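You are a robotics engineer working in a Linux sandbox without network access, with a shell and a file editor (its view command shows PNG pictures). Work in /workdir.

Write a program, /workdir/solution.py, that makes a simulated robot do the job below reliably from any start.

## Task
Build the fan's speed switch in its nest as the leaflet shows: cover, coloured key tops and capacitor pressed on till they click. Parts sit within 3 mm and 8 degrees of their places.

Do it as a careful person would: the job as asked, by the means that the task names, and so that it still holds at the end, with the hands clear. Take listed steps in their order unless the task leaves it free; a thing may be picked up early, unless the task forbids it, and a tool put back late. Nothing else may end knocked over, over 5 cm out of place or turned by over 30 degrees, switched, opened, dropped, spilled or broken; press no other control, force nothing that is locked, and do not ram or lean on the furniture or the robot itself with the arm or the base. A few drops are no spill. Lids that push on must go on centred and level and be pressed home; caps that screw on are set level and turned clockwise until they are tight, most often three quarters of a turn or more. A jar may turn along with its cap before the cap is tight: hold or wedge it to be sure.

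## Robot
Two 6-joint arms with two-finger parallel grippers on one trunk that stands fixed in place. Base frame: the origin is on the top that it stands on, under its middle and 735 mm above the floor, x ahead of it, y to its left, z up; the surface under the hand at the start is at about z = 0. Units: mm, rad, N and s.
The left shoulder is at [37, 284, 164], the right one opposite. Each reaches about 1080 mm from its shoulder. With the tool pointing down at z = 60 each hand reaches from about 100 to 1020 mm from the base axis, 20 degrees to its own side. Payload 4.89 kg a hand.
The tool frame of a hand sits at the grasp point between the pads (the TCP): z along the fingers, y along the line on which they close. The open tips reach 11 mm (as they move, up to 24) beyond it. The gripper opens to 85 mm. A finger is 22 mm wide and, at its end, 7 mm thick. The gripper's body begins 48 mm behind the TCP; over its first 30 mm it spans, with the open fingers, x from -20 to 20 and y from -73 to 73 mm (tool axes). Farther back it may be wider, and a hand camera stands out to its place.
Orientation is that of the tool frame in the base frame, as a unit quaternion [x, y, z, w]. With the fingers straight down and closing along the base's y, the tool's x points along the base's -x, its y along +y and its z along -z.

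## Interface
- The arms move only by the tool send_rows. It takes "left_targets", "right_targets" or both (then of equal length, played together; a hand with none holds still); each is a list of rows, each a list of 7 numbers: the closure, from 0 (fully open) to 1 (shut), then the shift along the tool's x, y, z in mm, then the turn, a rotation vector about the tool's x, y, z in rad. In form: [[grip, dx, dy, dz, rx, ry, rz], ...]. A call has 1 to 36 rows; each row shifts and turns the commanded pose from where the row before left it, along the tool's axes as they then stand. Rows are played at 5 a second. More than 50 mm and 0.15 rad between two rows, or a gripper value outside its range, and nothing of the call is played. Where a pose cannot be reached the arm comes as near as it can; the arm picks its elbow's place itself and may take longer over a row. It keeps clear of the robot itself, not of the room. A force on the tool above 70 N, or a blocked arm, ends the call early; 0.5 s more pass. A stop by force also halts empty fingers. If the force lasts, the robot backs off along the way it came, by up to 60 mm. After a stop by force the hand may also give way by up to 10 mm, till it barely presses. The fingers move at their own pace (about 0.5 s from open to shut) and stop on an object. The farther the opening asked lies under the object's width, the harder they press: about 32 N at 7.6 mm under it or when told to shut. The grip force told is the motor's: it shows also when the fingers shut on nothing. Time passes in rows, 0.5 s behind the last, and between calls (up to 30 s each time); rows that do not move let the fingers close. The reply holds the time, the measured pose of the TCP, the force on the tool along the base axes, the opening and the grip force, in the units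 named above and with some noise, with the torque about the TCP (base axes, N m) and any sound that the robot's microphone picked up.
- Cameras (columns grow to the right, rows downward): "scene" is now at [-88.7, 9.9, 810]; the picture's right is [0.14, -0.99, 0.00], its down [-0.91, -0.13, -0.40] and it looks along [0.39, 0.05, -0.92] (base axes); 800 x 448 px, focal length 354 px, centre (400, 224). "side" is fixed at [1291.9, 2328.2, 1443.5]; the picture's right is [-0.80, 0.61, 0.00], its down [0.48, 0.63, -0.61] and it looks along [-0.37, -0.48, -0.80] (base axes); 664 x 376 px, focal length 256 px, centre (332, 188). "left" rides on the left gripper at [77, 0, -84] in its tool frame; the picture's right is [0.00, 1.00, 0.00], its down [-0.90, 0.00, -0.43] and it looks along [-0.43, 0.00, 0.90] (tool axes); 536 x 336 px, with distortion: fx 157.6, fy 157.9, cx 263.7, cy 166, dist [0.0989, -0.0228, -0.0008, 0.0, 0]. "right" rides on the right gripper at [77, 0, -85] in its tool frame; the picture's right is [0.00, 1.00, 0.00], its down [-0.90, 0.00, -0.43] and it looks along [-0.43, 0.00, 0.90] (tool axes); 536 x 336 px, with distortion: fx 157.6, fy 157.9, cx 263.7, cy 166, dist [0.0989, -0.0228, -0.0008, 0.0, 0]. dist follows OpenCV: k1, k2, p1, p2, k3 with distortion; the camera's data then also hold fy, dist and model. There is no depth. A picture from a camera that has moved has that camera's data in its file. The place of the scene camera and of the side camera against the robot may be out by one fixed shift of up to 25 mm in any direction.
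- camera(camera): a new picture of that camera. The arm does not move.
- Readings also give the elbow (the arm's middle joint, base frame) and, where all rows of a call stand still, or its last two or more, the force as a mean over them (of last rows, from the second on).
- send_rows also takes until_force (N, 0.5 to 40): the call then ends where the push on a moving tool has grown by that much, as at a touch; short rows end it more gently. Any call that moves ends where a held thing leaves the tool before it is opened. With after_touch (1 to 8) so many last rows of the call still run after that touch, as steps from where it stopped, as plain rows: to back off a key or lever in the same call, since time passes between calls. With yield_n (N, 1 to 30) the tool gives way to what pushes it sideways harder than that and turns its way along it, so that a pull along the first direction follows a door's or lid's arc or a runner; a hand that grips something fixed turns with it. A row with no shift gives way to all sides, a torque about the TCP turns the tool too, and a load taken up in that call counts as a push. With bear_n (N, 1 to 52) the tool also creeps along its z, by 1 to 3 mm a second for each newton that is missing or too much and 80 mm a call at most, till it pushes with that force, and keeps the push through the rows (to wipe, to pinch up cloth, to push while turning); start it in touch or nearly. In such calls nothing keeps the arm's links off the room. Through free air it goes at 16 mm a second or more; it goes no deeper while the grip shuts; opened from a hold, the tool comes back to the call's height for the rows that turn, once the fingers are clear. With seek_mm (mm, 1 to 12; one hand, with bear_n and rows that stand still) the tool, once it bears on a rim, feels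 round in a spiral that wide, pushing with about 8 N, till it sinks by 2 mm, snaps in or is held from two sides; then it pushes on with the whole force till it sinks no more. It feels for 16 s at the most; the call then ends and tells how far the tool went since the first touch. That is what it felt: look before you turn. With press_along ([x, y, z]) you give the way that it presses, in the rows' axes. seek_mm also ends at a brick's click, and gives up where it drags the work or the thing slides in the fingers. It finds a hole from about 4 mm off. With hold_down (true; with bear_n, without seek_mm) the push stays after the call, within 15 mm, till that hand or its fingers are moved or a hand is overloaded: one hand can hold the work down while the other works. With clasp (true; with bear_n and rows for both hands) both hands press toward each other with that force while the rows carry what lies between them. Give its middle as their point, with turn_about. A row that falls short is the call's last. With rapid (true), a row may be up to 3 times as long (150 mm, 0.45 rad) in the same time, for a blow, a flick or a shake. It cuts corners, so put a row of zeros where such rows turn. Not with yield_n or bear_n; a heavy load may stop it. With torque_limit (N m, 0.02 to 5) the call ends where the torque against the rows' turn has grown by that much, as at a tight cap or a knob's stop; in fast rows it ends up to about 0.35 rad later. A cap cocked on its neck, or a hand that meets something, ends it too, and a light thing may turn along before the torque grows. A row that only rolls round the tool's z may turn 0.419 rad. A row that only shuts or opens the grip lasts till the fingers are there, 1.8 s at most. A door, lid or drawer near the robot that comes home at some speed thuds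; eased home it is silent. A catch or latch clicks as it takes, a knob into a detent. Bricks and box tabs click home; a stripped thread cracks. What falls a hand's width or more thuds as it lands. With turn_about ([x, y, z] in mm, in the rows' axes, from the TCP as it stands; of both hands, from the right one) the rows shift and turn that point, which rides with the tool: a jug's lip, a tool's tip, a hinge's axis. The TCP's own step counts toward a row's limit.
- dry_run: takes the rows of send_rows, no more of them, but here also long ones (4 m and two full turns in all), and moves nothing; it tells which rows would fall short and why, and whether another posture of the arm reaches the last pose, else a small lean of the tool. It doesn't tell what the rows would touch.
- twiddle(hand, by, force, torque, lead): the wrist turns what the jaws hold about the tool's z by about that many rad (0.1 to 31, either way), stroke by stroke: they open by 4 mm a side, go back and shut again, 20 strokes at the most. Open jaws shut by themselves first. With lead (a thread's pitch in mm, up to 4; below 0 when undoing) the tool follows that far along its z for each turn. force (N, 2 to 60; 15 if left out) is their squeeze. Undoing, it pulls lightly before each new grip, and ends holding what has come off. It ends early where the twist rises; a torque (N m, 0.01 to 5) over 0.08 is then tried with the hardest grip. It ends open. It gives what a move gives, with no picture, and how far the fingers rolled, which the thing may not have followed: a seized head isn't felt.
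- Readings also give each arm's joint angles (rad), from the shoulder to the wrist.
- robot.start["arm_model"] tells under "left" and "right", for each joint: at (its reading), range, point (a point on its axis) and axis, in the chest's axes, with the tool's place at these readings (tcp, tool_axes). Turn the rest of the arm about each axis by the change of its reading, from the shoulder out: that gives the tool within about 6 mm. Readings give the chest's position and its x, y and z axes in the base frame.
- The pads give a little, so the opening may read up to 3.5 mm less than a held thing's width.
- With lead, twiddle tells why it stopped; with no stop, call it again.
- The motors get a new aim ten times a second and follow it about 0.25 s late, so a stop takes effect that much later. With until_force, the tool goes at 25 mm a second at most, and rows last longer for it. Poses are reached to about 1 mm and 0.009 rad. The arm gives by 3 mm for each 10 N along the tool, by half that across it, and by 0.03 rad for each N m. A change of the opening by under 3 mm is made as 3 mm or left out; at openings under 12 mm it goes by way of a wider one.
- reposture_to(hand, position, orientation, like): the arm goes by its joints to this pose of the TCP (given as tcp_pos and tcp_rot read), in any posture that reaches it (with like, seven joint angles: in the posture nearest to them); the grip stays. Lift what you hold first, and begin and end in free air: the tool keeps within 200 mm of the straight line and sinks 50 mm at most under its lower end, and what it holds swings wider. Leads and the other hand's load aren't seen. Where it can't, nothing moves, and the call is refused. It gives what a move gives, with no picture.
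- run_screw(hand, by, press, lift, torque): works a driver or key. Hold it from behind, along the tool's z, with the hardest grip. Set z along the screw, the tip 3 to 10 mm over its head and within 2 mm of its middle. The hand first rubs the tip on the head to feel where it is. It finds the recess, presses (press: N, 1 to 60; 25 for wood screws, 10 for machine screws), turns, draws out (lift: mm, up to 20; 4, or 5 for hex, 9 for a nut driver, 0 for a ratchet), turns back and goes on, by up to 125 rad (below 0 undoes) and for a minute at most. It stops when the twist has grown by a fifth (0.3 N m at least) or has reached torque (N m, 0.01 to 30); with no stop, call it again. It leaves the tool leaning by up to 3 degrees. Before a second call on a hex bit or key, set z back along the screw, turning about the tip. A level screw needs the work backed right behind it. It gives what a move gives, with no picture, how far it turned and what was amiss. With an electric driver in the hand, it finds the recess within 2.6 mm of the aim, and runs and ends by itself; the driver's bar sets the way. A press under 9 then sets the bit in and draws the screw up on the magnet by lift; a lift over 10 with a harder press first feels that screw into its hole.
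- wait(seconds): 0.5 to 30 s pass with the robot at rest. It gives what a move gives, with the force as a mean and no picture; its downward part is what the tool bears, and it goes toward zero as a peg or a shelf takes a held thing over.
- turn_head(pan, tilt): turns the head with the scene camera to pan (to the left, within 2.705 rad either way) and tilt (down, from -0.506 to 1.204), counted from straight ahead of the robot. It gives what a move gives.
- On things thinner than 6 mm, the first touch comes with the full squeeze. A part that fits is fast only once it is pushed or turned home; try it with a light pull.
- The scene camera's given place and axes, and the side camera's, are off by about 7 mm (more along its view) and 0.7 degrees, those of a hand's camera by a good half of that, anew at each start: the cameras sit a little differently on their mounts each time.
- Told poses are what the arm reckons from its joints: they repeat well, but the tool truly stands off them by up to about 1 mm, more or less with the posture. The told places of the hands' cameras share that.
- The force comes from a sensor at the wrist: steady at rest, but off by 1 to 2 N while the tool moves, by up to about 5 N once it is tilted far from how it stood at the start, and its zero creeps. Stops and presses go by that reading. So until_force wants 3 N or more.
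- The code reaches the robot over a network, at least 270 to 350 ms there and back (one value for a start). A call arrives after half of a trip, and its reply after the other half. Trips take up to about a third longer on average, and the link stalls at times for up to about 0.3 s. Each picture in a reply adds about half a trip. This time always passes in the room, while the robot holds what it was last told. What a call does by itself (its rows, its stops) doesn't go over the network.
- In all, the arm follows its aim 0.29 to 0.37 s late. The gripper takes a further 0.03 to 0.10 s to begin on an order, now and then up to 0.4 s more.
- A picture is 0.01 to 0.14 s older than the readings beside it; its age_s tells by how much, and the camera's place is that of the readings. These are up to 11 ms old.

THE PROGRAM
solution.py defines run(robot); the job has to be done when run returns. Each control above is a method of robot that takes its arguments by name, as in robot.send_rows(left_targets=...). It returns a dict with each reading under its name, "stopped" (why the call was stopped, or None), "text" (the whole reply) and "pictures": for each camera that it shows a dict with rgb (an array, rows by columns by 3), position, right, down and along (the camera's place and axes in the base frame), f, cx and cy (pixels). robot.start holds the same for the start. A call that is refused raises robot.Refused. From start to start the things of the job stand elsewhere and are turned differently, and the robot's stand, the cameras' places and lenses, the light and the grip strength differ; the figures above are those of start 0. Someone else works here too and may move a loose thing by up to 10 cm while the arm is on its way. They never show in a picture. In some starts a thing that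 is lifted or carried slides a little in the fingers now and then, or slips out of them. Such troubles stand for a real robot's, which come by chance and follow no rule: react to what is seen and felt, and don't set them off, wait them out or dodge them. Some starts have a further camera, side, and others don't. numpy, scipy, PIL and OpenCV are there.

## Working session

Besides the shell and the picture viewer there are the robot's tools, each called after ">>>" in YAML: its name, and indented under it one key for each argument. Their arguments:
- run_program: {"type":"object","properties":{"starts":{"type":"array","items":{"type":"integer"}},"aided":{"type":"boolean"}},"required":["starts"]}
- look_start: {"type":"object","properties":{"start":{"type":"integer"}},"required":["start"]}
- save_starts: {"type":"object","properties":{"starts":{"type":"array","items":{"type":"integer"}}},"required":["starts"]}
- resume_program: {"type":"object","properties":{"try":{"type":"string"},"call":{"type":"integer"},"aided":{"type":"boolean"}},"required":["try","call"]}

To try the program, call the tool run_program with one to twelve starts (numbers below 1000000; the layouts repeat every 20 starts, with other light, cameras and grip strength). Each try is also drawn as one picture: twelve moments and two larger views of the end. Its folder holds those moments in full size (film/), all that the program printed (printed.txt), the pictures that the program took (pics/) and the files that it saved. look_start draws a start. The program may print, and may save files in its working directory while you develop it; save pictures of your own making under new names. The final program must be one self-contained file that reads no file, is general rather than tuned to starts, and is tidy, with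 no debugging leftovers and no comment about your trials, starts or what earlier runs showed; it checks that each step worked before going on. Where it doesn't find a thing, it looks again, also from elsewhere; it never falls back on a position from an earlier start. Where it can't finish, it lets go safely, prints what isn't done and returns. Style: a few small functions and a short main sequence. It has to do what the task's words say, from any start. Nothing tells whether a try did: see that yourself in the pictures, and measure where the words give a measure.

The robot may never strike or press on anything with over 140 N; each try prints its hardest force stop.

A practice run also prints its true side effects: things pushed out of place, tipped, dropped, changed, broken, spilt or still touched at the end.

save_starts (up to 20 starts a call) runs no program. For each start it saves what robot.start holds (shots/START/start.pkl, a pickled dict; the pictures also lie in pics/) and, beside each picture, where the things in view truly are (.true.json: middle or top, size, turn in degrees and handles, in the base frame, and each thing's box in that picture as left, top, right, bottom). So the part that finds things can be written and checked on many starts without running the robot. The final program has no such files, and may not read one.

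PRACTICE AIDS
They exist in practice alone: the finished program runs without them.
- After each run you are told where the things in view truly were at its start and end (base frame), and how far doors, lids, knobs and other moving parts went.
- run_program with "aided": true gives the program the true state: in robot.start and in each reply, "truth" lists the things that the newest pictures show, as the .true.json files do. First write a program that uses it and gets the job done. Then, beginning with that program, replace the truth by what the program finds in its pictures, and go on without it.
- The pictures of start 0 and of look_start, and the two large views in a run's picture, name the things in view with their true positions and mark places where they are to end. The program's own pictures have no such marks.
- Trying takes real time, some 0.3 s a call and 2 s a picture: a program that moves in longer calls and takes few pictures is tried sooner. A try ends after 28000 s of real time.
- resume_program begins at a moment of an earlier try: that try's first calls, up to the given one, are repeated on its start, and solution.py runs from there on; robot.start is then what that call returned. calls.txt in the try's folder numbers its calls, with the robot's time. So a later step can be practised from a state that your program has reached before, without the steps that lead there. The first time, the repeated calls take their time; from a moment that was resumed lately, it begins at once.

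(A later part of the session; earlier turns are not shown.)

```bash
cd /workdir; cat src/30_view.py src/40_parts.py
```

```text
# ---------------------------------------------------------------- pictures

class View:
    """A hand camera's picture, with the log of its colours and the place it was taken from."""

    def __init__(self, picture, tcp, tip):
        self.picture, self.tcp, self.tip = picture, tcp, tip
        self.told_axes = Rotation.from_matrix(np.array([picture[key] for key in ("right", "down", "along")]).T).as_matrix()
        self.log = np.log(picture["rgb"].astype(np.float32) + 8)
        self.focal = np.array([picture["f"], picture.get("fy", picture["f"])])
        self.centre = np.array([picture["cx"], picture["cy"]])
        self.distortion = np.array(picture.get("dist", [0] * 5), float)

    def told_mount(self):
        return np.r_[(self.picture["position"] - self.tcp) @ self.told_axes, 0, 0, 0]

    def mounted(self, mount):
        self.origin = self.tcp + self.told_axes @ mount[:3]
        self.axes = self.told_axes @ Rotation.from_rotvec(mount[3:], degrees=True).as_matrix()
        return self

    def pixel(self, points):
        seen = (points - self.origin) @ self.axes
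        x, y = (np.clip(seen[..., i] / np.maximum(seen[..., 2], 1), -1.9, 1.9) for i in (0, 1))
        k1, k2, p1, p2, k3 = self.distortion
        r2 = np.minimum(x * x + y * y, 3.6)
        gain = 1 + r2 * (k1 + r2 * (k2 + r2 * k3))
        bent = np.stack([x * gain + 2 * p1 * x * y + p2 * (r2 + 2 * x * x),
                         y * gain + 2 * p2 * x * y + p1 * (r2 + 2 * y * y)], -1)
        return bent * self.focal + self.centre

    def floor(self, pixels, z):
        """Where the pixels' rays meet the level z, as x and y."""
        bent = (pixels - self.centre) / self.focal
        rays = cv2.undistortPoints(bent.reshape(-1, 1, 2), np.eye(3), self.distortion).reshape(bent.shape)
        rays = rays @ self.axes[:, :2].T + self.axes[:, 2]
        return self.origin[:2] + rays[..., :2] * (z - self.origin[2]) / np.minimum(rays[..., 2:], -1e-3)

    def unhidden(self, pixels):
        """Which of the pixels lie in the picture and clear of the shut fingers."""
        u, v = np.moveaxis(pixels, -1, 0)
        height, width = self.log.shape[:2]
        tip_u, tip_v = self.pixel(self.tip)
        return (u > 1) & (u < width - 2) & (v > 1) & (v < tip_v - 13 + np.clip(1.2 * (abs(u - tip_u) - 16), 0, 30))

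    def shows(self, points):
        return self.unhidden(self.pixel(points)).all()

    def sample(self, image, points):
        """The image's values where a two-dimensional array of points shows."""
        return cv2.remap(image, self.pixel(points).astype(np.float32), None, cv2.INTER_CUBIC)


def plane_grid(centre, yaw, size, step):
    """Points of a level rectangle; the first index runs along its x, the second along its y."""
    x, y = (np.arange(-round(side / 2 / step), round(side / 2 / step) + 1) * step for side in size)
    flat = np.stack(np.broadcast_arrays(x[:, None], y[None, :], 0.0), -1)
    return flat @ turn("z", yaw).T + centre


def peak(scores):
    """The place of an array's greatest value, to a fraction of an index."""
    best = np.array(np.unravel_index(scores.argmax(), scores.shape))
    place = best.astype(float)
    for axis, step in enumerate(np.eye(scores.ndim, dtype=int)):
        if 0 < best[axis] < scores.shape[axis] - 1:
            low, top, high = (scores[tuple(best + k * step)] for k in (-1, 0, 1))
            place[axis] += 0.5 * (high - low) / max(2 * top - low - high, 1e-9)
    return place


# ---------------------------------------------------------------- finding the housing

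def spot_housing(view, around):
    """The housing's rough frame in a picture and how well its top view matches."""
    x, y = np.moveaxis(plane_grid(np.zeros(3), 0, (100, 220), 2.0), -1, 0)[:2]
    sketch = np.zeros(x.shape, np.float32)
    sketch[(abs(x) < 38) & (abs(y) < 49) | (abs(x) < 19) & (y > -108) & (y < 68)] = -0.6
    sketch[(abs(x) < 25) & (abs(y) < 56) | (abs(x) < 19) & (y > -95) & (y < 0)] = -1.3
    sketch[(abs(x) < 18) & (abs(y + 82) < 9)] = 0.4
    best = (-1.0, None)
    for yaw in range(-180, 180, 4):
        grid = plane_grid(np.array([*around[:2], 24.0]), yaw, (420, 540), 2.0)
        match = cv2.matchTemplate(view.sample(view.log[..., 1], grid), sketch, cv2.TM_CCOEFF_NORMED)
        if match.max() > best[0]:
            row, column = np.unravel_index(match.argmax(), match.shape)
            best = (match.max(), Frame(grid[row + len(x) // 2, column + x.shape[1] // 2] * [1, 1, 0], yaw))
    return best


def socket_holes(view, site, reach=9.0):
    """The pixels of the socket's two holes, or None where they do not show."""
    step = 0.25
    grid = plane_grid(site.world(SOCKET_HOLES.mean(0)), site.yaw, (40 + 2 * reach, 24 + 2 * reach), step)
    bright = view.sample(np.exp(view.log).mean(2), grid)
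    dents = cv2.morphologyEx(bright, cv2.MORPH_BLACKHAT, cv2.getStructuringElement(cv2.MORPH_ELLIPSE, (33, 33)))
    dents = cv2.GaussianBlur(dents, (0, 0), 1.2 / step) / bright.max()
    ground = cv2.blur(bright, (41, 41)) / bright.max()
    half, slack, edge = round(9 / step), round(1.5 / step), round(11 / step)
    spread = cv2.dilate(dents * ground ** 2, np.ones((2 * slack + 1,) * 2))
    pairs = np.minimum(np.roll(spread, half, 0), np.roll(spread, -half, 0))[edge + half:-edge - half, edge:-edge]
    row, column = np.array(np.unravel_index(cv2.blur(pairs, (slack, slack)).argmax(), pairs.shape)) + [edge + half, edge]
    found = []
    for top in (row - half - 2 * slack, row + half - 2 * slack):
        window = dents[top:top + 4 * slack + 1, column - 2 * slack:column + 2 * slack + 1]
        along, across = peak(window) * step
        found.append(grid[top, column - 2 * slack] + turn("z", site.yaw) @ [along, across, 0])
        if window.max() < 0.04:
            return None
    return view.pixel(np.array(found)) if abs(np.linalg.norm(found[1] - found[0]) - 18) < 1.5 else None


def calibrate(views, site, mount):
    """The camera's true mount and the socket's place at its known height, from the holes in several pictures."""
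    seen = [(view, socket_holes(view, site)) for view in views]
    seen = [(view, holes) for view, holes in seen if holes is not None]

    def misfit(guess):
        holes = Frame([*guess[6:8], site.origin[2]], guess[8]).world(SOCKET_HOLES)
        errors = [(view.mounted(guess[:6]).pixel(holes) - pixels).ravel() for view, pixels in seen]
        return np.concatenate(errors + [(guess[:6] - mount) * [0.02, 0.02, 0.02, 0.15, 0.15, 0.15]])

    if len(seen) < 5:
        return None
    fit = least_squares(misfit, np.r_[mount, site.origin[:2], site.yaw], loss="cauchy", f_scale=0.3)
    if np.median(abs(fit.fun)) > 0.4:
        return None
    mount, site = fit.x[:6], Frame([*fit.x[6:8], site.origin[2]], fit.x[8])
    return mount, square_up([view.mounted(mount) for view in views], site)


def square_up(views, site):
    """Turns the frame about the socket until the nest's long edges run along it."""
    yaws = site.yaw + np.arange(-3, 3.01, 0.25)
    sharpness = np.zeros(len(yaws))
    for view in views:
        for index, yaw in enumerate(yaws):
            grid = plane_grid(site.world([0, 0, 20]), yaw, (100, 80), 0.25)
            if view.shows(grid[::100, ::80]):
                profile = view.sample(view.log[..., 1], grid).mean(1)
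                sharpness[index] += np.sum(np.diff(profile) ** 2)
    yaw = yaws[0] + 0.25 * peak(sharpness)[0]
    socket = SOCKET_HOLES.mean(0)
    return Frame(site.world(socket) - turn("z", yaw) @ socket, yaw)


# ---------------------------------------------------------------- the parts

def block(x, y, z):
    return np.array([[a, b, c] for a in x for b in y for c in z], float)


def drum(diameter, z, x=0.0, y=0.0):
    angles = np.radians(np.arange(0, 360, 22.5))
    return np.array([[x + diameter / 2 * np.cos(a), y + diameter / 2 * np.sin(a), c] for a in angles for c in z])


# A kind of part, upright as in the switch and about its middle: its colour against the wood, its convex
# pieces, the marks that stand out from that colour, the tilts in which it can rest and the turn that
# leaves it looking the same.
Kind = namedtuple("Kind", "name tint pieces marks rests period width hold shade", defaults=[(-9, 9)])
GREY, BRASS, CYAN = (-0.17, 0.28), (0.05, -0.35), (-1.4, 0.4)
STANDING = (("x", 0),)
STRIP = [block((-1, 1), (y, y + 35), (-7, 7)) for y in (-52.5, -17.5, 17.5)]
KEY = [drum(19, (-6.5, 6.5))]
KEY_RESTS = STANDING + (("y", 90),)

CONTACT = Kind("contact strip", BRASS, STRIP, [], STANDING + (("y", 90),), 180, 2, 7)
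LATCH = Kind("latch bar", GREY, STRIP, [], STANDING + (("y", 90),), 180, 2, 7)
SPRING = Kind("spring", GREY, [drum(10, (-12, 12))], [], STANDING + (("y", 90),), 0, 10, 16)
PLUNGER = Kind("plunger", GREY, [drum(15.5, (-17, -3)), drum(10, (-3, 10)), drum(6, (10, 17))], [],
               STANDING + (("y", 102),), 0, 10, 17)
COVER = Kind("cover", CYAN,
             [block(x, y, z) for y in ((-56, 0), (0, 56))
              for x, z in (((-25, 25), (10.5, 13.25)), ((-25, -22.5), (-13.25, 13)), ((22.5, 25), (-13.25, 13)))],
             [(block((17.8, 20.8), (-50, 50), (13.25,)), 0.1)] + [(drum(11.8, (13.25,), 0, y), 0.3) for y in (-36, -12, 12, 36)],
             STANDING + (("y", 90), ("y", -90), ("y", 180)), 360, 50, 12.5)
KEYS = [Kind(name + " key top", tint, KEY, [], KEY_RESTS, 0, 19, 3, (0.05, 9) if tint == GREY else (-9, 9)) for name, tint in
        (("red", (0.8, 0.15)), ("white", GREY), ("yellow", (0.03, -0.85)), ("green", (-0.75, -0.2)))]
CAPACITOR = Kind("capacitor", GREY, [block((-18, 18), (-8, 8), (-13, 13))],
                 [(drum(2.5, (-21, -13), x), -1.5) for x in (-9, 9)], (("x", 90), ("y", 90), ("x", 180)), 180, 36, 12, (-9, -0.2))
KINDS = [CONTACT, LATCH, *[SPRING] * 4, *[PLUNGER] * 4, COVER, *KEYS, CAPACITOR]

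# What stands fixed on the board, in the housing's frame.
HOUSING = [block((-38, 38), (-56, 56), (0, 22)), block((-19, 19), (-108, 68), (0, 22)),
           block((-25, 25), (-56, 56), (0, 46)), block((-18, 18), (-91, -73), (0, 27))]
HOLDERS = {CONTACT.name: (15, 190), LATCH.name: (70, 190)}
FIXTURES = ([block((x - 8, x + 8), (y + end - 6, y + end + 6), (0, 23)) for x, y in HOLDERS.values() for end in (-43.5, 43.5)]
            + [drum(7, (0, 22), -85, y) for y in (150, 200, 250, 300)] + [block((22, 58), (311, 329), (0, 23))])
BOARD = block((-160, 160), (-420, 420), (0, BOARD_TOP))
LABEL = block((-160, -130), (-55, 55), (BOARD_TOP,))
LEAFLET = np.vstack([block((172,), (-240, 240), (0, 10)), block((350, 380), (-240, 240), (270,))])


class Thing:
    """A part where it lies: one of its resting tilts, turned by a yaw, with its middle at `centre`."""

    def __init__(self, kind, rest, yaw, xy, ground):
        self.kind, self.rest, self.yaw, self.ground = kind, rest, yaw, ground
        self.axes = turn("z", yaw) @ turn(*rest)
        self.centre = np.array([*xy[:2], ground - (np.vstack(kind.pieces) @ self.axes[2]).min()])
        self.upright = rest[1] == 0

    def placed(self, points):
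        return points @ self.axes.T + self.centre

    def pieces(self):
        return [self.placed(piece) for piece in self.kind.pieces]

    def outline(self):
        return self.placed(np.vstack(self.kind.pieces + [mark for mark, _ in self.kind.marks]))


def ground_at(site, xy):
    x, y, _ = site.local([*xy[:2], 0])
    return site.origin[2] + (BOARD_TOP if abs(x) < 160 and abs(y) < 420 else 0.0)


# ---------------------------------------------------------------- finding the parts

def paint(view, layers, corner, size, fine=4):
    """Draws convex pieces, each with its shade, as the view would show them in a window."""
    canvas = np.zeros((size[1] * fine, size[0] * fine), np.float32)
    for points, shade in layers:
        outline = ((view.pixel(points) - corner + 0.5) * fine - 0.5) * 16
        cv2.fillConvexPoly(canvas, cv2.convexHull(outline.round().astype(np.int32)), shade, shift=4)
    return cv2.resize(canvas, tuple(size), interpolation=cv2.INTER_AREA)


def cut(image, corner, size):
    """A window of an image, with zeros beyond its border."""
    return cv2.warpAffine(image, np.float32([[1, 0, -corner[0]], [0, 1, -corner[1]]]), tuple(size), flags=cv2.INTER_NEAREST)


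class Stains:
    """Where a picture's colours differ from the wood around them, apart from what is already explained."""

    def __init__(self, view, known):
        self.view = view
        self.size = view.log.shape[1::-1]
        red, green, blue = cv2.split(cv2.GaussianBlur(view.log, (0, 0), 0.6))
        self.near, self.wide = (np.dstack([relief(red - green, window), relief(blue - green, window)]) for window in (61, 161))
        self.light = 2 * relief((green - 4.4) / 2, 61)
        self.pixels = np.stack(np.meshgrid(*map(np.arange, self.size)), -1)
        self.open = view.unhidden(self.pixels).astype(np.float32)
        self.explain(known)

    def explain(self, pieces):
        covered = paint(self.view, [(piece, 1) for piece in pieces], (0, 0), self.size, 1)
        self.open *= 1 - cv2.dilate(covered, np.ones((3, 3)))

    def of(self, tint, black=False):
        """1 where the picture has the tint and 0 on bare wood."""
        change = self.wide if tint == CYAN else self.near
        unit = np.float32(np.divide(tint, np.dot(tint, tint)))
        along, across = change @ unit, abs(change[..., 0] * unit[1] - change[..., 1] * unit[0])
        stain = along - np.clip(across - 0.4 * abs(along) - 0.15, 0, np.maximum(along, 0))
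        if black:
            dark = (-self.light - 0.45) / 0.6
            stain = np.minimum(np.where(dark > 0.3, np.maximum(stain, dark), stain), 0.8)
        return np.clip(stain, -1.2, 1.2) * self.open


def relief(image, window):
    """How far an image of values near zero stands above its median in a window."""
    levels = np.clip(image * 100 + 128.5, 0, 255).astype(np.uint8)
    return image - (cv2.medianBlur(levels, window) - np.float32(128)) / 100


def sketch(view, thing):
    """A thing as a view would show it among the stains, and the corner and size of its window."""
    facing = (view.origin - thing.centre) @ thing.axes[:, 2] > 0
    drawing = [(piece, 1) for piece in thing.pieces()]
    marks = [(thing.placed(mark), shade) for mark, shade in thing.kind.marks]
    drawing = drawing + marks if facing else marks + drawing
    outline = view.pixel(np.vstack([points for points, _ in drawing]))
    corner = np.floor(outline.min(0)).astype(int) - 4
    size = np.ceil(outline.max(0)).astype(int) + 5 - corner
    return cv2.GaussianBlur(paint(view, drawing, corner, size), (0, 0), 0.8), corner, size


def match(layers, thing, reach):
    """The shift that lays a thing best on the stains, and the score there."""
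    grid = plane_grid(thing.centre, 0, (2 * reach, 2 * reach), reach / 10)
    overlap, area = np.zeros((2, *grid.shape[:2]))
    for stains, image in layers:
        shape, corner, size = sketch(stains.view, thing)
        shifts = stains.view.pixel(grid) - stains.view.pixel(thing.centre)
        margin = int(abs(shifts).max()) + 3
        for total, source, pattern in ((overlap, image, shape), (area, stains.open + 0.1, shape ** 2)):
            sums = cv2.matchTemplate(cut(source, corner - margin, size + 2 * margin), pattern, cv2.TM_CCORR)
            total += cv2.remap(sums, (shifts + margin).astype(np.float32), None, cv2.INTER_CUBIC)
    scores = overlap / np.sqrt(abs(area) + 1)
    return (peak(scores) - 10) * reach / 10, scores.max()


def likeness(layers, thing):
    """How well a thing accounts for the stains in and around its outline: 1 at best."""
    sums = []
    for stains, image in layers:
        shape, corner, size = sketch(stains.view, thing)
        around = cv2.dilate(np.float32(abs(shape) > 0.3), cv2.getStructuringElement(cv2.MORPH_ELLIPSE, (9, 9)))
        seen, shape = cut(image, corner, size) * around, shape * (0.3 + 0.7 * cut(stains.open, corner, size))
        sums.append([np.sum(seen * shape), np.linalg.norm(seen) * np.linalg.norm(shape), np.sum(shape ** 2),
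                     np.sum(cut(stains.light, corner, size) * shape ** 2)])
    overlap, most, area, light = np.sum(sums, 0) + 1e-6
    thing.depth, thing.light = overlap / area, light / area  #DEV
    darkest, lightest = thing.kind.shade
    doubt = max(0, 0.35 - overlap / area) * 3 + max(0, darkest - light / area, light / area - lightest) * 0.4
    return overlap / most - doubt - (0 if thing.rest == thing.kind.rests[0] else 0.025)


def fit(layers, kind, rest, xy, site):
    """The best pose near xy for a kind of part in one of its rests."""
    radius = np.linalg.norm(np.vstack(kind.pieces), axis=1).max()
    period = kind.period if rest[1] == 0 else 360
    step = np.degrees(7 / radius)
    yaws = np.linspace(0, period, int(period / step) + 1, endpoint=False)
    for reach in (8 + 0.4 * radius, 5, 2, 1):
        results = [match(layers, Thing(kind, rest, yaw, xy, ground_at(site, xy)), reach) for yaw in yaws]
        scores = np.array([score for _, score in results])
        xy, yaw = xy + results[scores.argmax()][0], np.interp(peak(scores)[0], range(len(yaws)), yaws)
        step /= 3
        yaws = yaw + step * np.arange(-2, 3) if period else yaws
    thing = Thing(kind, rest, yaw, xy, ground_at(site, xy))
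    thing.likeness = likeness(layers, thing)
    return thing


def strongest_stain(all_stains, tint, wanted):
    """The most marked unexplained spot of a tint: its strength, its picture and its pixel."""
    spots = []
    for stains in all_stains:
        strength = cv2.GaussianBlur(stains.of(tint), (0, 0), 1.8) * wanted[stains] * stains.open
        spots.append((strength.max(), stains, np.unravel_index(strength.argmax(), strength.shape)))
    return max(spots, key=lambda spot: spot[0])


def find_things(views, site, known, kinds, centre, radius):
    """The loose parts of the given kinds that the views show within a radius."""
    known = [site.world(piece) for piece in known + [LABEL]] + [drum(165, (0, 120), 60, y) for y in (-420, 420)]
    all_stains = [Stains(view, known) for view in views]
    floor = {stains: stains.view.floor(stains.pixels, 18.0) for stains in all_stains}
    wanted = {stains: (np.linalg.norm(xy - centre[:2], axis=-1) < radius) & (abs(xy[..., 1]) < 500) & (xy[..., 0] > 70)
              & (site.local(np.dstack([xy, xy[..., 0]]))[..., 0] < 168) for stains, xy in floor.items()}
    things = []
    for tint in sorted({kind.tint for kind in kinds}, key=lambda tint: -np.hypot(*tint)):
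        for _ in range(12 + 2 * sum(kind.tint == tint for kind in kinds)):
            if tint != GREY and any(thing.kind.tint == tint for thing in things):
                break
            strength, stains, spot = strongest_stain(all_stains, tint, wanted)
            if strength < (0.28 if tint in (GREY, BRASS) else 0.45):
                break
            labels = cv2.connectedComponents((stains.of(tint) > 0.4 * strength).astype(np.uint8))[1]
            blob = (labels == labels[spot]) & (labels > 0) | (np.hypot(*np.moveaxis(stains.pixels - spot[::-1], -1, 0)) < 3)
            xy = np.median(floor[stains][blob], axis=0)
            showing = [other for other in all_stains if other.view.shows(np.array([*xy, 18.0]))] or [stains]
            fits = []
            for kind in {kind.name: kind for kind in kinds if kind.tint == tint}.values():
                layers = [(other, other.of(tint, kind is CAPACITOR)) for other in showing]
                fits += [fit(layers, kind, rest, xy, site) for rest in kind.rests]
            thing = max(fits, key=lambda thing: thing.likeness)
            if thing.likeness > 0.72:
                things.append(thing)
                for other in all_stains:
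                    other.explain(thing.pieces())
            log("    seed", xy, "n", len(layers), [(t.kind.name[:6], t.rest[1], round(float(t.likeness), 2)) for t in sorted(fits, key=lambda t: -t.likeness)[:3]], thing.centre, round(thing.yaw), "d %.2f L %.2f" % (thing.depth, thing.light), level=2)  #DEV
            if stains.open[spot]:
                wanted[stains] &= ~blob
    return things
```

```bash
cd /workdir; cat src/50_bench.py src/60_grasp.py
```

```text
# ---------------------------------------------------------------- the bench

def solid(points):
    """The faces of the room that a convex piece takes up, down to the table."""
    return ConvexHull(np.vstack([points, points * [1, 1, 0] - 5 * UP])).equations


def hand_points(opening):
    """Points on the hand's outside, in the tool's axes from between the fingertips."""
    finger = [[x, opening / 2 + y * (7 + min(6, -1.2 * z)), z]
              for x in np.linspace(-11, 11, 7) for y in (0, 0.33, 0.67, 1) for z in (0, -2.5, -5, -9, -14, -20, -27, -35)]
    knuckle = [[x, opening / 2 + y, z] for x in (-18, -6, 6, 18) for y in (5, 15, 25, 35) for z in (-45, -58)]
    body = [[x, y, -70] for x in (-21, 0, 21) for y in np.linspace(0, 73, 8)]
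    half = np.array(finger + knuckle + body)
    camera = block(np.linspace(50, 100, 5), np.linspace(-26, 26, 5), (-95, -130))
    return np.vstack([half, half * [1, -1, 1], drum(90, (-105, -135, -170, -210)), camera])


def clearance(points, solids):
    return min((points @ faces[:, :3].T + faces[:, 3]).max(1).min() for faces in solids)


class Bench:
    """The two arms, the housing and what is known of the loose parts."""

    def __init__(self, robot):
        self.arms = [Arm(robot, "left"), Arm(robot, "right")]
        self.active = None
        self.site = None
        self.built = list(HOUSING)      # the switch so far, in the housing's frame
        self.wanted = list(KINDS)
        self.things = []

    def pieces(self, but=None):
        fixed = [self.site.world(piece) for piece in self.built + FIXTURES]
        return fixed + [piece for thing in self.things if thing is not but for piece in thing.pieces()]

    def room_for_hand(self, near, but=None):
        """A function that tells by how much the hand, at a pose and an opening, clears things near a place."""
        pieces = [piece for piece in self.pieces(but) if np.linalg.norm(piece - near, axis=1).min() < 240]
        solids = [solid(piece) for piece in pieces + [self.site.world(LEAFLET)]]
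        board = [solid(self.site.world(BOARD))]

        def room(pose, opening):
            points = pose.tip + hand_points(opening) @ tool_axes(pose).T
            return min(clearance(points, solids), 99 if clearance(points, board) > 0.8 else 0)
        return room

    def way(self, arm, pose, hang=0.0):
        """The poses that lead an arm, with a load that hangs so far below its tips, over everything to a pose."""
        top = max([50.0] + [piece[:, 2].max() for piece in (self.pieces() if self.site else [])])
        z = top + hang + 12 + 11 * np.sin(np.radians(max(abs(pose.pitch), abs(arm.pose.pitch))))
        return at_height(arm.pose, max(z, arm.pose.tip[2])), at_height(pose, max(z, pose.tip[2])), pose

    def use(self, arm):
        """Gets the other arm out of the way."""
        if self.active not in (arm, None):
            self.park(self.active)
        self.active = arm

    def park(self, arm):
        arm.move(*self.way(arm, Pose(np.array([400.0, 400.0 * arm.side, 250.0]), 0, 0)))

    def view_from(self, arm, pose):
        """A picture from a pose, or none if the arm cannot get there."""
        self.use(arm)
        way = self.way(arm, pose)
        if not arm.can_reach(*way):
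            log("  no view", arm.name, pose)  #DEV
            return []
        if arm.opening > 0:
            arm.move(way[0])
            arm.opening = 0
        arm.move(*way)
        return [arm.look()]

    def update(self, views, centre, radius):
        """Replaces what is known of the parts within a radius by what the views show."""
        def inside(thing):
            return np.linalg.norm(thing.centre[:2] - centre[:2]) < radius
        found = find_things(views, self.active.site, self.built, self.wanted, centre, radius + 25)
        self.things = [thing for thing in self.things if not inside(thing)] + list(filter(inside, found))

    def survey(self, shift=0.0):
        views = []
        for arm in sorted(self.arms, key=lambda arm: arm is not self.active):
            for x, y, pitch in ((400, 110, 8), (215, 110, 15), (225, 300, 22), (290, 400, 15), (400, 330, 8)):
                views += self.view_from(arm, camera_at([x + shift, (y - 2 * shift) * arm.side, 235 + shift], 0, pitch))
        self.update(views, self.site.origin, 900)

    def arm_for(self, place):
        """The arm on a place's side; near the middle, the one that is at work."""
        return max(self.arms, key=lambda arm: arm.side * place[1] + 120 * (arm is self.active))

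    def inspect(self, place):
        """Takes a close look at a place from two sides."""
        arm = self.arm_for(place)
        distance, yaw = np.linalg.norm((place - arm.base)[:2]), azimuth(place - arm.base)
        pitch = np.interp(distance, (170, 290), (25, 0))
        views = []
        for back, aside in ((5, 45), (45, -45)):
            spot = arm.base + turn("z", yaw) @ [max(distance - back, 150), aside, 175 + pitch]
            views += self.view_from(arm, camera_at(spot, yaw, pitch))
        if views:
            self.update(views, place, 75)

    def locate(self, kind, skip):
        """A part of this kind, as a close look has just shown it: the nearest to the housing after skipping so many."""
        for shift in (0, 25, 50, None):
            for _ in range(4):
                known = [thing.centre for thing in self.things if thing.kind is kind]
                if not known:
                    break
                place = sorted(known, key=lambda centre: np.linalg.norm(centre - self.site.origin))[skip % len(known)]
                self.inspect(place)
                near = [thing for thing in self.things if thing.kind is kind and np.linalg.norm(thing.centre - place) < 30]
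                if near:
                    return min(near, key=lambda thing: np.linalg.norm(thing.centre - place))
            if shift is None:
                raise Failed(f"the {kind.name} is nowhere to be seen")
            self.survey(shift)

    def free_spots(self, radius):
        """Places on the board near the housing with so much room round them, the best first."""
        solids = [solid(piece) for piece in self.pieces()]
        spots = self.site.world([[x, y, BOARD_TOP] for x in range(-115, 130, 15) for y in range(-300, 301, 20)])
        rooms = np.min([(spots @ faces[:, :3].T + faces[:, 3])[:, abs(faces[:, 2]) < 0.5].max(1) for faces in solids], 0)
        rooms = np.minimum(rooms, 165 - abs(self.site.local(spots)[:, 0]))
        costs = 5 * np.maximum(radius - rooms, 0) + 0.3 * np.linalg.norm(spots - self.site.origin, axis=1)
        costs += np.maximum(300 - np.min([np.linalg.norm(spots - arm.base, axis=1) for arm in self.arms], 0), 0)
        costs += 100 * (clearance_each(spots, self.site.world(LABEL)) < 25)
        return spots[np.argsort(costs)]


def clearance_each(points, piece):
    faces = solid(piece)
    return (points @ faces[:, :3].T + faces[:, 3]).max(1)


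def camera_at(place, yaw, pitch):
    """The pose that brings the hand's camera to a place."""
    pose = Pose(np.array(place, float), yaw, pitch)
    return pose._replace(tip=pose.tip - tool_axes(pose) @ [77, 0, -85 - TIP])


def find_housing(bench, arm):
    """Finds the housing with an arm's camera, and from it how that camera sits on the hand."""
    for x, y in ((300, 0), (260, 120), (340, -120), (400, 200 * arm.side)):
        views = bench.view_from(arm, camera_at([x, y, 300], 0, 8))
        score, site = spot_housing(views[0], np.array([x + 40, y])) if views else (0, None)
        if score < 0.7:
            continue
        socket = Pose(site.world(SOCKET_HOLES.mean(0)), site.yaw, 0)
        arm.move(*bench.way(arm, at_height(socket, 55)))
        if not arm.touch(at_height(socket, 10), stride=2.5):
            continue
        site.origin[2] = arm.tip[2] - socket.tip[2]
        for yaw, pitch, ahead, aside, z in ((0, 0, 40, 0, 190), (0, 0, 50, 70, 85), (0, 25, 30, -50, 55), (0, -25, 0, 0, 55),
                                            (-90, 0, 70, 30, 70), (-90, 0, -5, 0, 60), (45, 0, 50, 0, 130),
                                            (90, 0, 0, 0, 50), (90, 0, 82, 0, 62), (90, 0, 120, 0, 130)):
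            tip = site.world([0, -82, z]) + turn("z", site.yaw + yaw) @ [ahead, aside, 0]
            views += bench.view_from(arm, Pose(tip, site.yaw + yaw, pitch))
        result = calibrate(views, site, arm.mount)
        if result:
            arm.mount, arm.site = result
            log(arm.name, "site", arm.site.origin, round(arm.site.yaw, 2), "mount", arm.mount - views[0].told_mount())  #DEV
            return arm.site
    raise Failed("the housing is nowhere to be seen")


# ---------------------------------------------------------------- picking up and putting down

# A way to hold a thing; `tilt` is the change of pitch that then stands it upright.
Grasp = namedtuple("Grasp", "arm pose opening tilt")


def span(thing, yaw):
    """The thing's width between jaws that close across a yaw."""
    return np.ptp(thing.outline() @ heading(yaw + 90))


def corner_at(point, yaw, pitch):
    """The pose whose pads have their lowest corner at a point."""
    pose = Pose(point, yaw, pitch)
    return pose._replace(tip=point + 11 * tool_axes(pose)[:, 0])


def fitting_grasps(thing):
    """The holds in which a part can go to its seat, each as its cost, pose and tilt."""
    kind = thing.kind
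    if kind is CAPACITOR:
        yield from righting_grasps(thing)
    elif thing.upright:
        tip = np.array([*thing.centre[:2], thing.ground + kind.hold])
        for yaw in (thing.yaw + 90, thing.yaw - 90) if kind.period else range(-180, 180, 15):
            yield (yaw < thing.yaw if kind.period else abs(abs(yaw) - 90)), Pose(tip, yaw, 0), 0


def righting_grasps(thing):
    """Aslant on a lying part, with its foot sticking out ahead of the pads."""
    up = thing.axes[:, 2]
    if abs(up[2]) < 0.5:
        for way in (1, -1) if thing.kind is SPRING else (1,):
            yaw = azimuth(way * up)
            foot = (np.vstack(thing.pieces()) @ heading(yaw)).min()
            tilt = min(thing.rest[1], 97)
            for pitch in (tilt - 30, tilt - 38):
                back = foot + 3 + 22 * np.cos(np.radians(pitch)) - thing.centre @ heading(yaw)
                corner = np.array([*thing.centre[:2], thing.ground + 1.5]) + back * heading(yaw)
                yield -pitch, corner_at(corner, yaw, pitch), -tilt


def shifting_grasps(thing):
    """Any hold that will do to carry a part elsewhere."""
    middle = thing.centre[2] - thing.ground
    for yaw in thing.yaw + np.arange(0, 360, 15):
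        awkward = span(thing, yaw) + 20 * abs(thing.axes[:, 2] @ heading(yaw + 90))
        for pitch in (0, 15, 30, 45, 60):
            slope = np.tan(np.radians(pitch))
            for lift, along in ((1.5, 0), (1.5, -5), (1.5, 5), (middle - 4, 0), (middle - 2, -5), (middle - 4, 5)):
                rise = min(middle + 3 * (lift > 1.5), lift + 8) - lift
                back = (min(rise / max(slope, 1e-3), 22 * np.cos(np.radians(pitch))) - rise * slope) / 2 + along
                corner = np.array([*thing.centre[:2], thing.ground + max(lift, 1.5)]) + back * heading(yaw)
                yield awkward + pitch / 5 + abs(along) + lift / 3, corner_at(corner, yaw, pitch), 0


def choose(bench, arm, thing, options):
    """The cheapest of the grasps that leaves the hand room and is in the arm's reach, if any."""
    room, too_far = bench.room_for_hand(thing.centre, thing), []
    options = [(arm.facing(pose), tilt) for _, pose, tilt in sorted(options, key=lambda option: option[0]) if arm.may_reach(pose)]
    for spare, margin in ((14, 6), (8, 2.5), (5, 1.2)):
        for pose, tilt in options:
            opening = span(thing, pose.yaw) + spare
            if opening < 80 and too_far.count(pose[1:]) < 2 and len(too_far) < 30 and room(pose, opening) > margin:
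                bench.use(arm)
                if arm.can_reach(*bench.way(arm, pose)):
                    return Grasp(arm, pose, opening, tilt)
                too_far.append(pose[1:])
    return None


def reach_down(bench, grasp):
    """Brings the open jaws round a part; False if they meet something."""
    arm = grasp.arm
    lift, over, pose = bench.way(arm, grasp.pose)
    if lift.tip[2] > arm.pose.tip[2] + 15:
        arm.move(lift)
    arm.opening = grasp.opening
    return arm.move(over, at_height(pose, pose.tip[2] + 36)) and not arm.touch(pose, stride=6, force=6)


def let_go(arm, spare):
    """Opens the jaws a little and draws them straight up."""
    arm.jaws(arm.gap + spare)
    arm.rise(24)


def take(bench, thing, grasp, slack):
    """Grips a part and tells how it is held; None, with the jaws clear again, if it is not as wide as it should be."""
    arm = grasp.arm
    if reach_down(bench, grasp):
        arm.jaws(0)
        log("  gripped", arm.name, grasp.pose.tip, "yaw %.0f pitch %.0f" % grasp.pose[1:], "gap", arm.gap, "open %.0f" % grasp.opening, "F", arm.force)  #DEV
        if arm.holding and abs(arm.gap - thing.kind.width) < slack:
            bench.things.remove(thing)
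            return grasp._replace(pose=grasp.pose._replace(tip=arm.tip))
    log("  not taken", arm.tip - grasp.pose.tip, arm.gap)  #DEV
    arm.jaws(max(grasp.opening, arm.gap + 5))
    arm.rise(32)
    return None


def centre_across(bench, thing, grasp):
    """Squeezes a round part a quarter turn from the grasp, which settles where it stands along the pads."""
    arm, room = grasp.arm, bench.room_for_hand(thing.centre, thing)
    for yaw in sorted((grasp.pose.yaw - 90, grasp.pose.yaw + 90), key=lambda yaw: abs(yaw - arm.pose.yaw)):
        cross = grasp._replace(pose=grasp.pose._replace(yaw=yaw))
        if room(cross.pose, cross.opening) > 2.5 and arm.can_reach(*bench.way(arm, cross.pose)):
            if reach_down(bench, cross):
                arm.jaws(0)
                across = heading(yaw + 90)
                thing.centre += across * ((arm.tip - thing.centre) @ across)
                arm.jaws(cross.opening)
            return


def carry(bench, arm, way):
    """Moves the held part along a way; False, after a look for it, if it has dropped out."""
    for _ in range(3):
        if arm.move(*way):
            break
        arm.jaws(0)
        if not arm.holding:
            break
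    if not arm.holding:
        log("  DROPPED at", arm.tip)  #DEV
        bench.inspect(arm.tip * [1, 1, 0])
    return arm.holding


def placings(bench, thing, grasp):
    """The poses at which the held part can be put down on the board, each with the part as it would then rest."""
    arm, pitch = grasp.arm, grasp.pose.pitch + grasp.tilt
    held = (thing.outline() - grasp.pose.tip) @ tool_axes(grasp.pose)
    middle = (thing.centre - grasp.pose.tip) @ tool_axes(grasp.pose)
    spots = bench.free_spots(np.linalg.norm(held - middle, axis=1).max() + 45)
    for spot in islice((spot for spot in spots if bench.arm_for(spot) is arm), 0, 60, 2):
        room = bench.room_for_hand(spot)
        for yaw in azimuth(spot - arm.base) + np.array([0, 30, -30, 60, -60, 90, -90, 120, -120, 150, -150]):
            axes = tool_axes(Pose(spot, yaw, pitch))
            pose = Pose(spot - (axes @ middle) * [1, 1, 0] - (held @ axes[2]).min() * UP, yaw, pitch)
            if arm.may_reach(pose) and room(pose, grasp.opening) > 5:
                rest = STANDING[0] if grasp.tilt else thing.rest
                yield pose, Thing(thing.kind, rest, thing.yaw + yaw - grasp.pose.yaw, spot, spot[2])


def set_aside(bench, thing, grasp):
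    """Puts the held part down on the board, stood up if the grasp allows, and if it can where it is easy to take."""
    arm = grasp.arm
    for choosy in (True, False):
        for pose, placed in placings(bench, thing, grasp):
            onward = fitting_grasps(placed) if placed.upright else righting_grasps(placed)
            way = bench.way(arm, at_height(pose, pose.tip[2] + 12), pose.tip[2] - placed.ground)
            if (not choosy or choose(bench, arm, placed, onward)) and arm.can_reach(*way, pose):
                if not carry(bench, arm, way):
                    return
                arm.touch(at_height(pose, pose.tip[2] - 2), stride=1.5)
                log("  set aside", choosy, pose.tip, "yaw %.0f pitch %.0f" % pose[1:], "at", arm.tip - pose.tip, "gap", arm.gap)  #DEV
                let_go(arm, 10)
                bench.things.append(placed)
                return
    raise Failed(f"there is no room to put the {thing.kind.name} down")


def make_handy(bench, thing):
    """Stands a part up, or moves it to where it can be stood up or taken; False if there is no hold on it."""
    near = bench.arm_for(thing.centre)
    far, = (arm for arm in bench.arms if arm is not near)
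    righting = [] if thing.kind is CAPACITOR else list(righting_grasps(thing))
    for arm, options in ((near, righting), (near, shifting_grasps(thing)), (far, shifting_grasps(thing))):
        grasp = choose(bench, arm, thing, options)
        if grasp:
            grasp = take(bench, thing, grasp, np.inf)
            if grasp:
                set_aside(bench, thing, grasp)
            return bool(grasp)
    return False
```

```bash
cd /workdir; cat src/70_fit.py src/99_dev.py
```

```text
# ---------------------------------------------------------------- fitting the parts

# Where a part's middle ends in the housing's frame; how far above that it first meets an edge; how far along
# x and y to search at that edge and at lower ones; how deep to aim when trying for the way in; and the push
# that it may need to click.
Seat = namedtuple("Seat", "kind centre rise reaches probe push", defaults=[((2.8, 2.8), (1.9, 1.9)), 1.3, 0])
PEGS = (36, 12, -12, -36)
STEPS = ([Seat(strip, (x, 0, 24), 29, ((1, 5.5), (1.9, 1))) for strip, x in ((CONTACT, -14.3), (LATCH, 14.3))]
         + [Seat(SPRING, (0, y, 29), 13) for y in PEGS]
         + [Seat(PLUNGER, (0, y, 48), 10) for y in PEGS]
         + [Seat(COVER, (0, 0, 35.25), 24, ((2.8, 1), (1, 3.7)), push=40)]
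         + [Seat(key, (0, y, 64.5), 7, push=16) for key, y in zip(KEYS, PEGS)]
         + [Seat(CAPACITOR, (0, -82, 40), 8, ((1, 3.7), (1, 1)), 6, 40)])


def hops(reach, lever):
    """Sideways offsets to try, the likeliest first: a long part that is caught by one end has to go the other way."""
    grid = [np.array([x, y, 0]) * 0.9 for x in range(-3, 4) for y in range(-6, 7) if x or y]
    sizes = [np.linalg.norm(hop[:2] / reach) for hop in grid]
    ranks = [size + (abs(lever) > 35 and hop[1] * lever > 0) for hop, size in zip(grid, sizes)]
    return [grid[index] for index in np.argsort(ranks) if sizes[index] <= 1]


def blocked(arm, edge, depth, idle):
    """Hops over to a place at an edge's height and tries to go deeper; where along y it is caught, or None if it is not."""
    arm.move(at_height(arm.pose, edge.tip[2] + 2.7), at_height(edge, edge.tip[2] + 2.7))
    arm.play(*[at_height(edge, edge.tip[2] - depth)] * 3, stride=4.5)
    push, twist = arm.force[2] - idle[0][2], arm.torque[0] - idle[1][0]
    log("    probe", arm.tip, "F", arm.force - idle[0], "T", (arm.torque - idle[1]) * 100, level=1)  #DEV
    return None if push < 1.5 or arm.tip[2] < edge.tip[2] - 1.5 else 1000 * twist / push


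def feel_in(arm, seat, goal):
    """Lowers the held part to its goal, hopping round each edge that it meets; False if it finds no way."""
    idle, aim = (arm.force, arm.torque), goal
    for _ in range(6):
        arm.touch(at_height(aim, goal.tip[2] - 1))
        log("    down", aim.tip[:2] - goal.tip[:2], "left", arm.tip - goal.tip, "F", arm.force - idle[0], level=1)  #DEV
        height = arm.tip[2] - goal.tip[2]
        if height < 3.5 or not arm.holding:
            return arm.holding
        aim = edge = at_height(aim, arm.tip[2])
        lever = blocked(arm, edge, seat.probe, idle)
        if lever is not None:
            places = (edge._replace(tip=edge.tip + hop) for hop in hops(seat.reaches[int(height < seat.rise - 3)], lever))
            aim = next((place for place in places if blocked(arm, place, seat.probe, idle) is None), None)
            if aim is None:
                return False
    return False


def press(arm, idle, push):
    """Pushes down, a little more at a time, till something clicks or the push is reached."""
    for _ in range(int(push / 3) + 5):
        if arm.clicked or arm.force[2] - idle > push:
            break
        arm.play(at_height(arm.pose, arm.pose.tip[2] - 1.5))
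        log("    press", arm.tip, arm.force - [0, 0, idle], arm.clicked, level=1)  #DEV
    arm.play(at_height(arm.pose, arm.tip[2] - 0.5))


def put_in(bench, seat, thing, grasp):
    """Carries the held part to its seat and fits it there; False if it is still in the hand or lost."""
    arm, kind, site = grasp.arm, seat.kind, grasp.arm.site
    quarter = np.sign(wrap(grasp.pose.yaw - thing.yaw)) if kind is COVER else 1 if grasp.tilt else np.sign(arm.pose.yaw + 1e-6)
    goal = Pose(site.world(seat.centre), site.yaw + 90 * quarter, grasp.pose.pitch + grasp.tilt)
    inside = (thing.centre - grasp.pose.tip) @ tool_axes(grasp.pose) * [1, 0, 1]
    hang = -((thing.outline() - grasp.pose.tip) @ tool_axes(grasp.pose) @ tool_axes(goal)[2]).min()
    goal = goal._replace(tip=goal.tip - tool_axes(goal) @ inside)
    if not carry(bench, arm, bench.way(arm, at_height(goal, goal.tip[2] + seat.rise + 12), hang)):
        return False
    in_hand(arm, kind, inside)  #DEV
    arm.move(at_height(goal, goal.tip[2] + seat.rise + 3), stride=4, until_force=4)
    arm.clicked, idle = False, arm.force[2]
    if not feel_in(arm, seat, goal):
        return False
    if seat.push:
        press(arm, idle, seat.push / 2 + 2)
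    log("  seated", arm.tip - goal.tip, "click", arm.clicked)  #DEV
    let_go(arm, 6)
    if seat.push and not arm.clicked:
        press_home(bench, arm, seat)
    return arm.clicked or not seat.push


def press_home(bench, arm, seat):
    """Presses a part that sits loosely in its seat with the fingertips till it clicks."""
    top = np.vstack(seat.kind.pieces)[:, 2].max()
    pose = Pose(arm.site.world(seat.centre) + (top + 10) * UP, arm.site.yaw + 90, 0)
    lift, over, pose = bench.way(arm, pose, 25)
    arm.move(lift)
    arm.opening = 22 if seat.kind is COVER else 0
    arm.move(over, pose)
    idle = arm.force[2]
    arm.touch(at_height(pose, pose.tip[2] - 12))
    press(arm, idle, seat.push)
    log("  pressed", arm.tip - pose.tip + 10 * UP, arm.clicked)  #DEV
    arm.rise(20)


def install(bench, seat):
    """Fetches a part for a seat, by way of a free place if it lies awkwardly, and fits it."""
    kind, skip = seat.kind, 0
    for _ in range(8):
        thing = bench.locate(kind, skip)
        log(kind.name, thing.rest, thing.centre, round(thing.yaw, 1), "l %.2f" % thing.likeness, truth(thing))  #DEV
        x, y = HOLDERS.get(kind.name, (1e3, 1e3))
        if thing.upright and np.linalg.norm((bench.site.local(thing.centre)[:2] - (x, y)) * (4, 1)) < 20:
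            thing.centre[:2], thing.yaw = bench.active.site.world([x, y, 0])[:2], bench.active.site.yaw
        grasp = choose(bench, bench.active, thing, fitting_grasps(thing))
        if not grasp:
            skip = 0 if make_handy(bench, thing) else skip + 1
            continue
        if not kind.period:
            centre_across(bench, thing, grasp)
        grasp = take(bench, thing, grasp, 2.5)
        if grasp and put_in(bench, seat, thing, grasp):
            bench.built += [piece + seat.centre for piece in kind.pieces]
            bench.wanted.remove(kind)
            return
        if grasp and grasp.arm.holding:
            set_aside(bench, thing, grasp._replace(tilt=0))
    raise Failed(f"the {kind.name} could not be brought into its seat")


def run(robot):
    bench = Bench(robot)
    left = list(STEPS)
    try:
        for arm in bench.arms:
            arm.move(at_height(arm.pose, max(arm.pose.tip[2], 310)))
            bench.park(arm)
        for arm in bench.arms[::-1]:
            bench.site = find_housing(bench, arm)
        bench.survey()
        log("survey", [(t.kind.name[:6], t.rest[1], *t.centre[:2].round().astype(int).tolist()) for t in bench.things])  #DEV
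        while left:
            install(bench, left[0])
            left.pop(0)
    except Failed as trouble:
        print(f"Stopped, as {trouble}. Not fitted:", ", ".join(seat.kind.name for seat in left))
    finale(bench)  #DEV
    for arm in bench.arms:
        bench.park(arm)


import pickle, time, os
np.set_printoptions(suppress=True, precision=1, linewidth=200)
DEV = dict(n=0, calls=0, truth={}, t=0)
_log = open('log.txt', 'w') if not os.path.exists('src') else None
def log(*a, level=0):
    if _log: print('[%d %ds]' % (DEV['calls'], DEV['t']), *a, file=_log, flush=True)
    elif level <= int(os.environ.get('LV', 0)): print(*a)
def keep(arm, view):
    DEV['n'] += 1
    pickle.dump((arm.name, view.picture, view.tcp, view.tip, arm.mount, arm.site and (arm.site.origin, arm.site.yaw), arm.pose and tuple(arm.pose), DEV['truth']), open('v%03d.pkl' % DEV['n'], 'wb'))
    log('    view', DEV['n'], level=2)
def note(arm, reply):
    extra = [l for l in reply['text'].split('\n') if not l.startswith(('t:', 'left_', 'right_', 'chest', 'head', 'heard: snap')) and 'joints allow' not in l and 'as much as was asked' not in l]
    if extra: log('    >>', [e[:170] for e in extra], 'gap', arm.gap, 'tip', arm.tip)
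def truth(thing):
    T = [t for t in (DEV['truth'] or []) if thing.kind.name in t['name']]
    if not T: return ''
    t = min(T, key=lambda t: np.linalg.norm(thing.centre - t['centre']))
    return 'ERR %s tilt %s' % (thing.centre - t['centre'], t['tilt'])
def in_hand(arm, kind, inside):
    arm.look()
    T = [t for t in (DEV['truth'] or []) if kind.name in t['name']]
    if T:
        t = min(T, key=lambda t: np.linalg.norm(arm.tip - t['centre']))
        log('  in hand v%d' % DEV['n'], 'off', np.array(t['centre']) - arm.tip - arm.axes @ inside, 'yaw', t['yaw'], 'tilt', t['tilt'], 'gap', arm.gap)
def finale(bench):
    arm = bench.active
    if bench.site:
        bench.view_from(arm, Pose(bench.site.world([-45, -20, 90]), 0, -15))
    log('  END', *['%s %s%s' % (t['name'].split()[-2][:3] + t['name'].split()[-1][:3], bench.site.local(t['centre']).round().astype(int), ' tilt %d' % t['tilt'] if t['tilt'] else '') for t in DEV['truth'] or [] if not any(k in t['name'] for k in ('board', 'leaflet', 'housing'))])
class Spy:
    def __init__(s, robot): s.r = robot; s.start = robot.start; s.Refused = robot.Refused
    def __getattr__(s, k):
        def f(**kw):
            DEV['calls'] += 1
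            if DEV['calls'] == DEV.get('cap', 900): raise Failed('cap')
            r = getattr(s.r, k)(**kw)
            DEV['t'] = r.get('t', DEV['t'])
            if k == 'camera': DEV['truth'] = r.get('truth')
            return r
        return f
_run = run
def run(robot):
    t = time.time()
    _run(Spy(robot)); print('real %.0f s' % (time.time() - t))
```

```bash
cd /workdir; ls; ls runs/021_start102 | head -30; cat lg; cat tmp/sum.py; cat tmp/fake0.py; ls tmp
```

```text
build.sh
lg
pics
runs
shots
solution.py
src
start0
tmp
calls.txt
film
film.png
log.txt
pics
printed.txt
solution.py
v001.pkl
v002.pkl
v003.pkl
v004.pkl
v005.pkl
v006.pkl
v007.pkl
v008.pkl
v009.pkl
v010.pkl
v011.pkl
v012.pkl
v013.pkl
v014.pkl
v015.pkl
v016.pkl
v017.pkl
v018.pkl
v019.pkl
v020.pkl
v021.pkl
v022.pkl
v023.pkl
#!/bin/sh
# ./lg runs/xxx : the log, with probes collapsed
grep -v "seed\|  view" $1/log.txt | cut -c1-${W:-170} | awk -v K=${K:-2} '/probe|press /{n++; if(n<=K) print; last=$0; next} {if(n>K) print "   ...(" n ") " last; n=0; print}'
import sys,re,glob
# one line a start: per part time and probes; then unusual events
for d in sys.argv[1:]:
    L=open(d+'/log.txt').read().split('\n'); parts=[]; ev=[]; t0=0
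    for l in L:
        m=re.match(r'\[(\d+) (\d+)s\] (.*)',l)
        if not m: continue
        c,t,x=int(m[1]),int(m[2]),m[3]
        h=re.match(r"([a-z ]+) \('([xy])', (-?\d+)\) (.*)",x)
        if h:
            parts.append([h[1][:3],0,'' if h[3]=='0' or 'cap' in h[1] else 'L'])
            e=re.search(r'ERR \[([^\]]*)\] tilt (\d+)',x)
            if e and 'cap' not in h[1]:
                v=list(map(float,e[1].split()))
                if max(abs(v[0]),abs(v[1]))>2 or (int(e[2])>20)!=(h[3]!='0'): ev.append(l[:130])
        elif 'probe' in x: parts[-1][1]+=1
        elif 'set aside' in x: parts[-1][2]+='s'
        elif 'seated' in x: parts[-1][2]+='+'
        elif 'pressed' in x: parts[-1][2]+='P'
        elif 'in hand' in x:
            v=list(map(float,re.search(r'off \[([^\]]*)\]',x)[1].split())); tl=int(re.search(r'tilt (\d+)',x)[1])
            if parts[-1][0]=='cap': v[2]+=4
            if max(abs(v[0]),abs(v[1]))>1.8 or abs(v[2])>2.5 or tl>2: ev.append(parts[-1][0]+' '+l[:120])
        elif any(k in x for k in ('>>','DROPPED','not taken','no view')): ev.append((parts[-1][0] if parts else '')+' '+l[:230])
    print(d.split('start')[1],'%ds'%t,' '.join('%s%s%s'%(p[0],p[1] or '',p[2]) for p in parts))
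    for e in ev[:int(__import__('os').environ.get('E',6))]: print('      ',e)
import sys; sys.path.insert(0,'/workdir')
import numpy as np
class Fake:
    class Refused(Exception): pass
    start={'left_tcp_pos':[400,400,274],'right_tcp_pos':[400,-400,274],'text':''}
    for n in ('left','right'): start.update({n+'_tcp_rot':[0,1,0,0],n+'_ft_force':[0,0,0],n+'_wrist_torque':[0,0,0],n+'_finger_gap':85})
    def send_rows(s,**k): return dict(s.start,stopped=None)
    def dry_run(s,**k): return {'text':'every row is in reach'}
a.png
aid.py
b.png
ba.py
c.png
col.py
crop.py
d0.png
d10.png
d15.png
d16.png
d3.png
d6.png
drift.py
fake.py
fake0.py
lib0.py
lib1.py
list.py
m0.png
m1.png
maps.py
mont.py
mount0.pkl
mount10.pkl
mount15.pkl
mount16.pkl
mount3.pkl
mount6.pkl
o.py
reach_test.py
rm.py
roomA.py
sum.py
sw.py
t2.py
t3.py
tcal.py
tdet.py
truth.pkl
vis0.py
```

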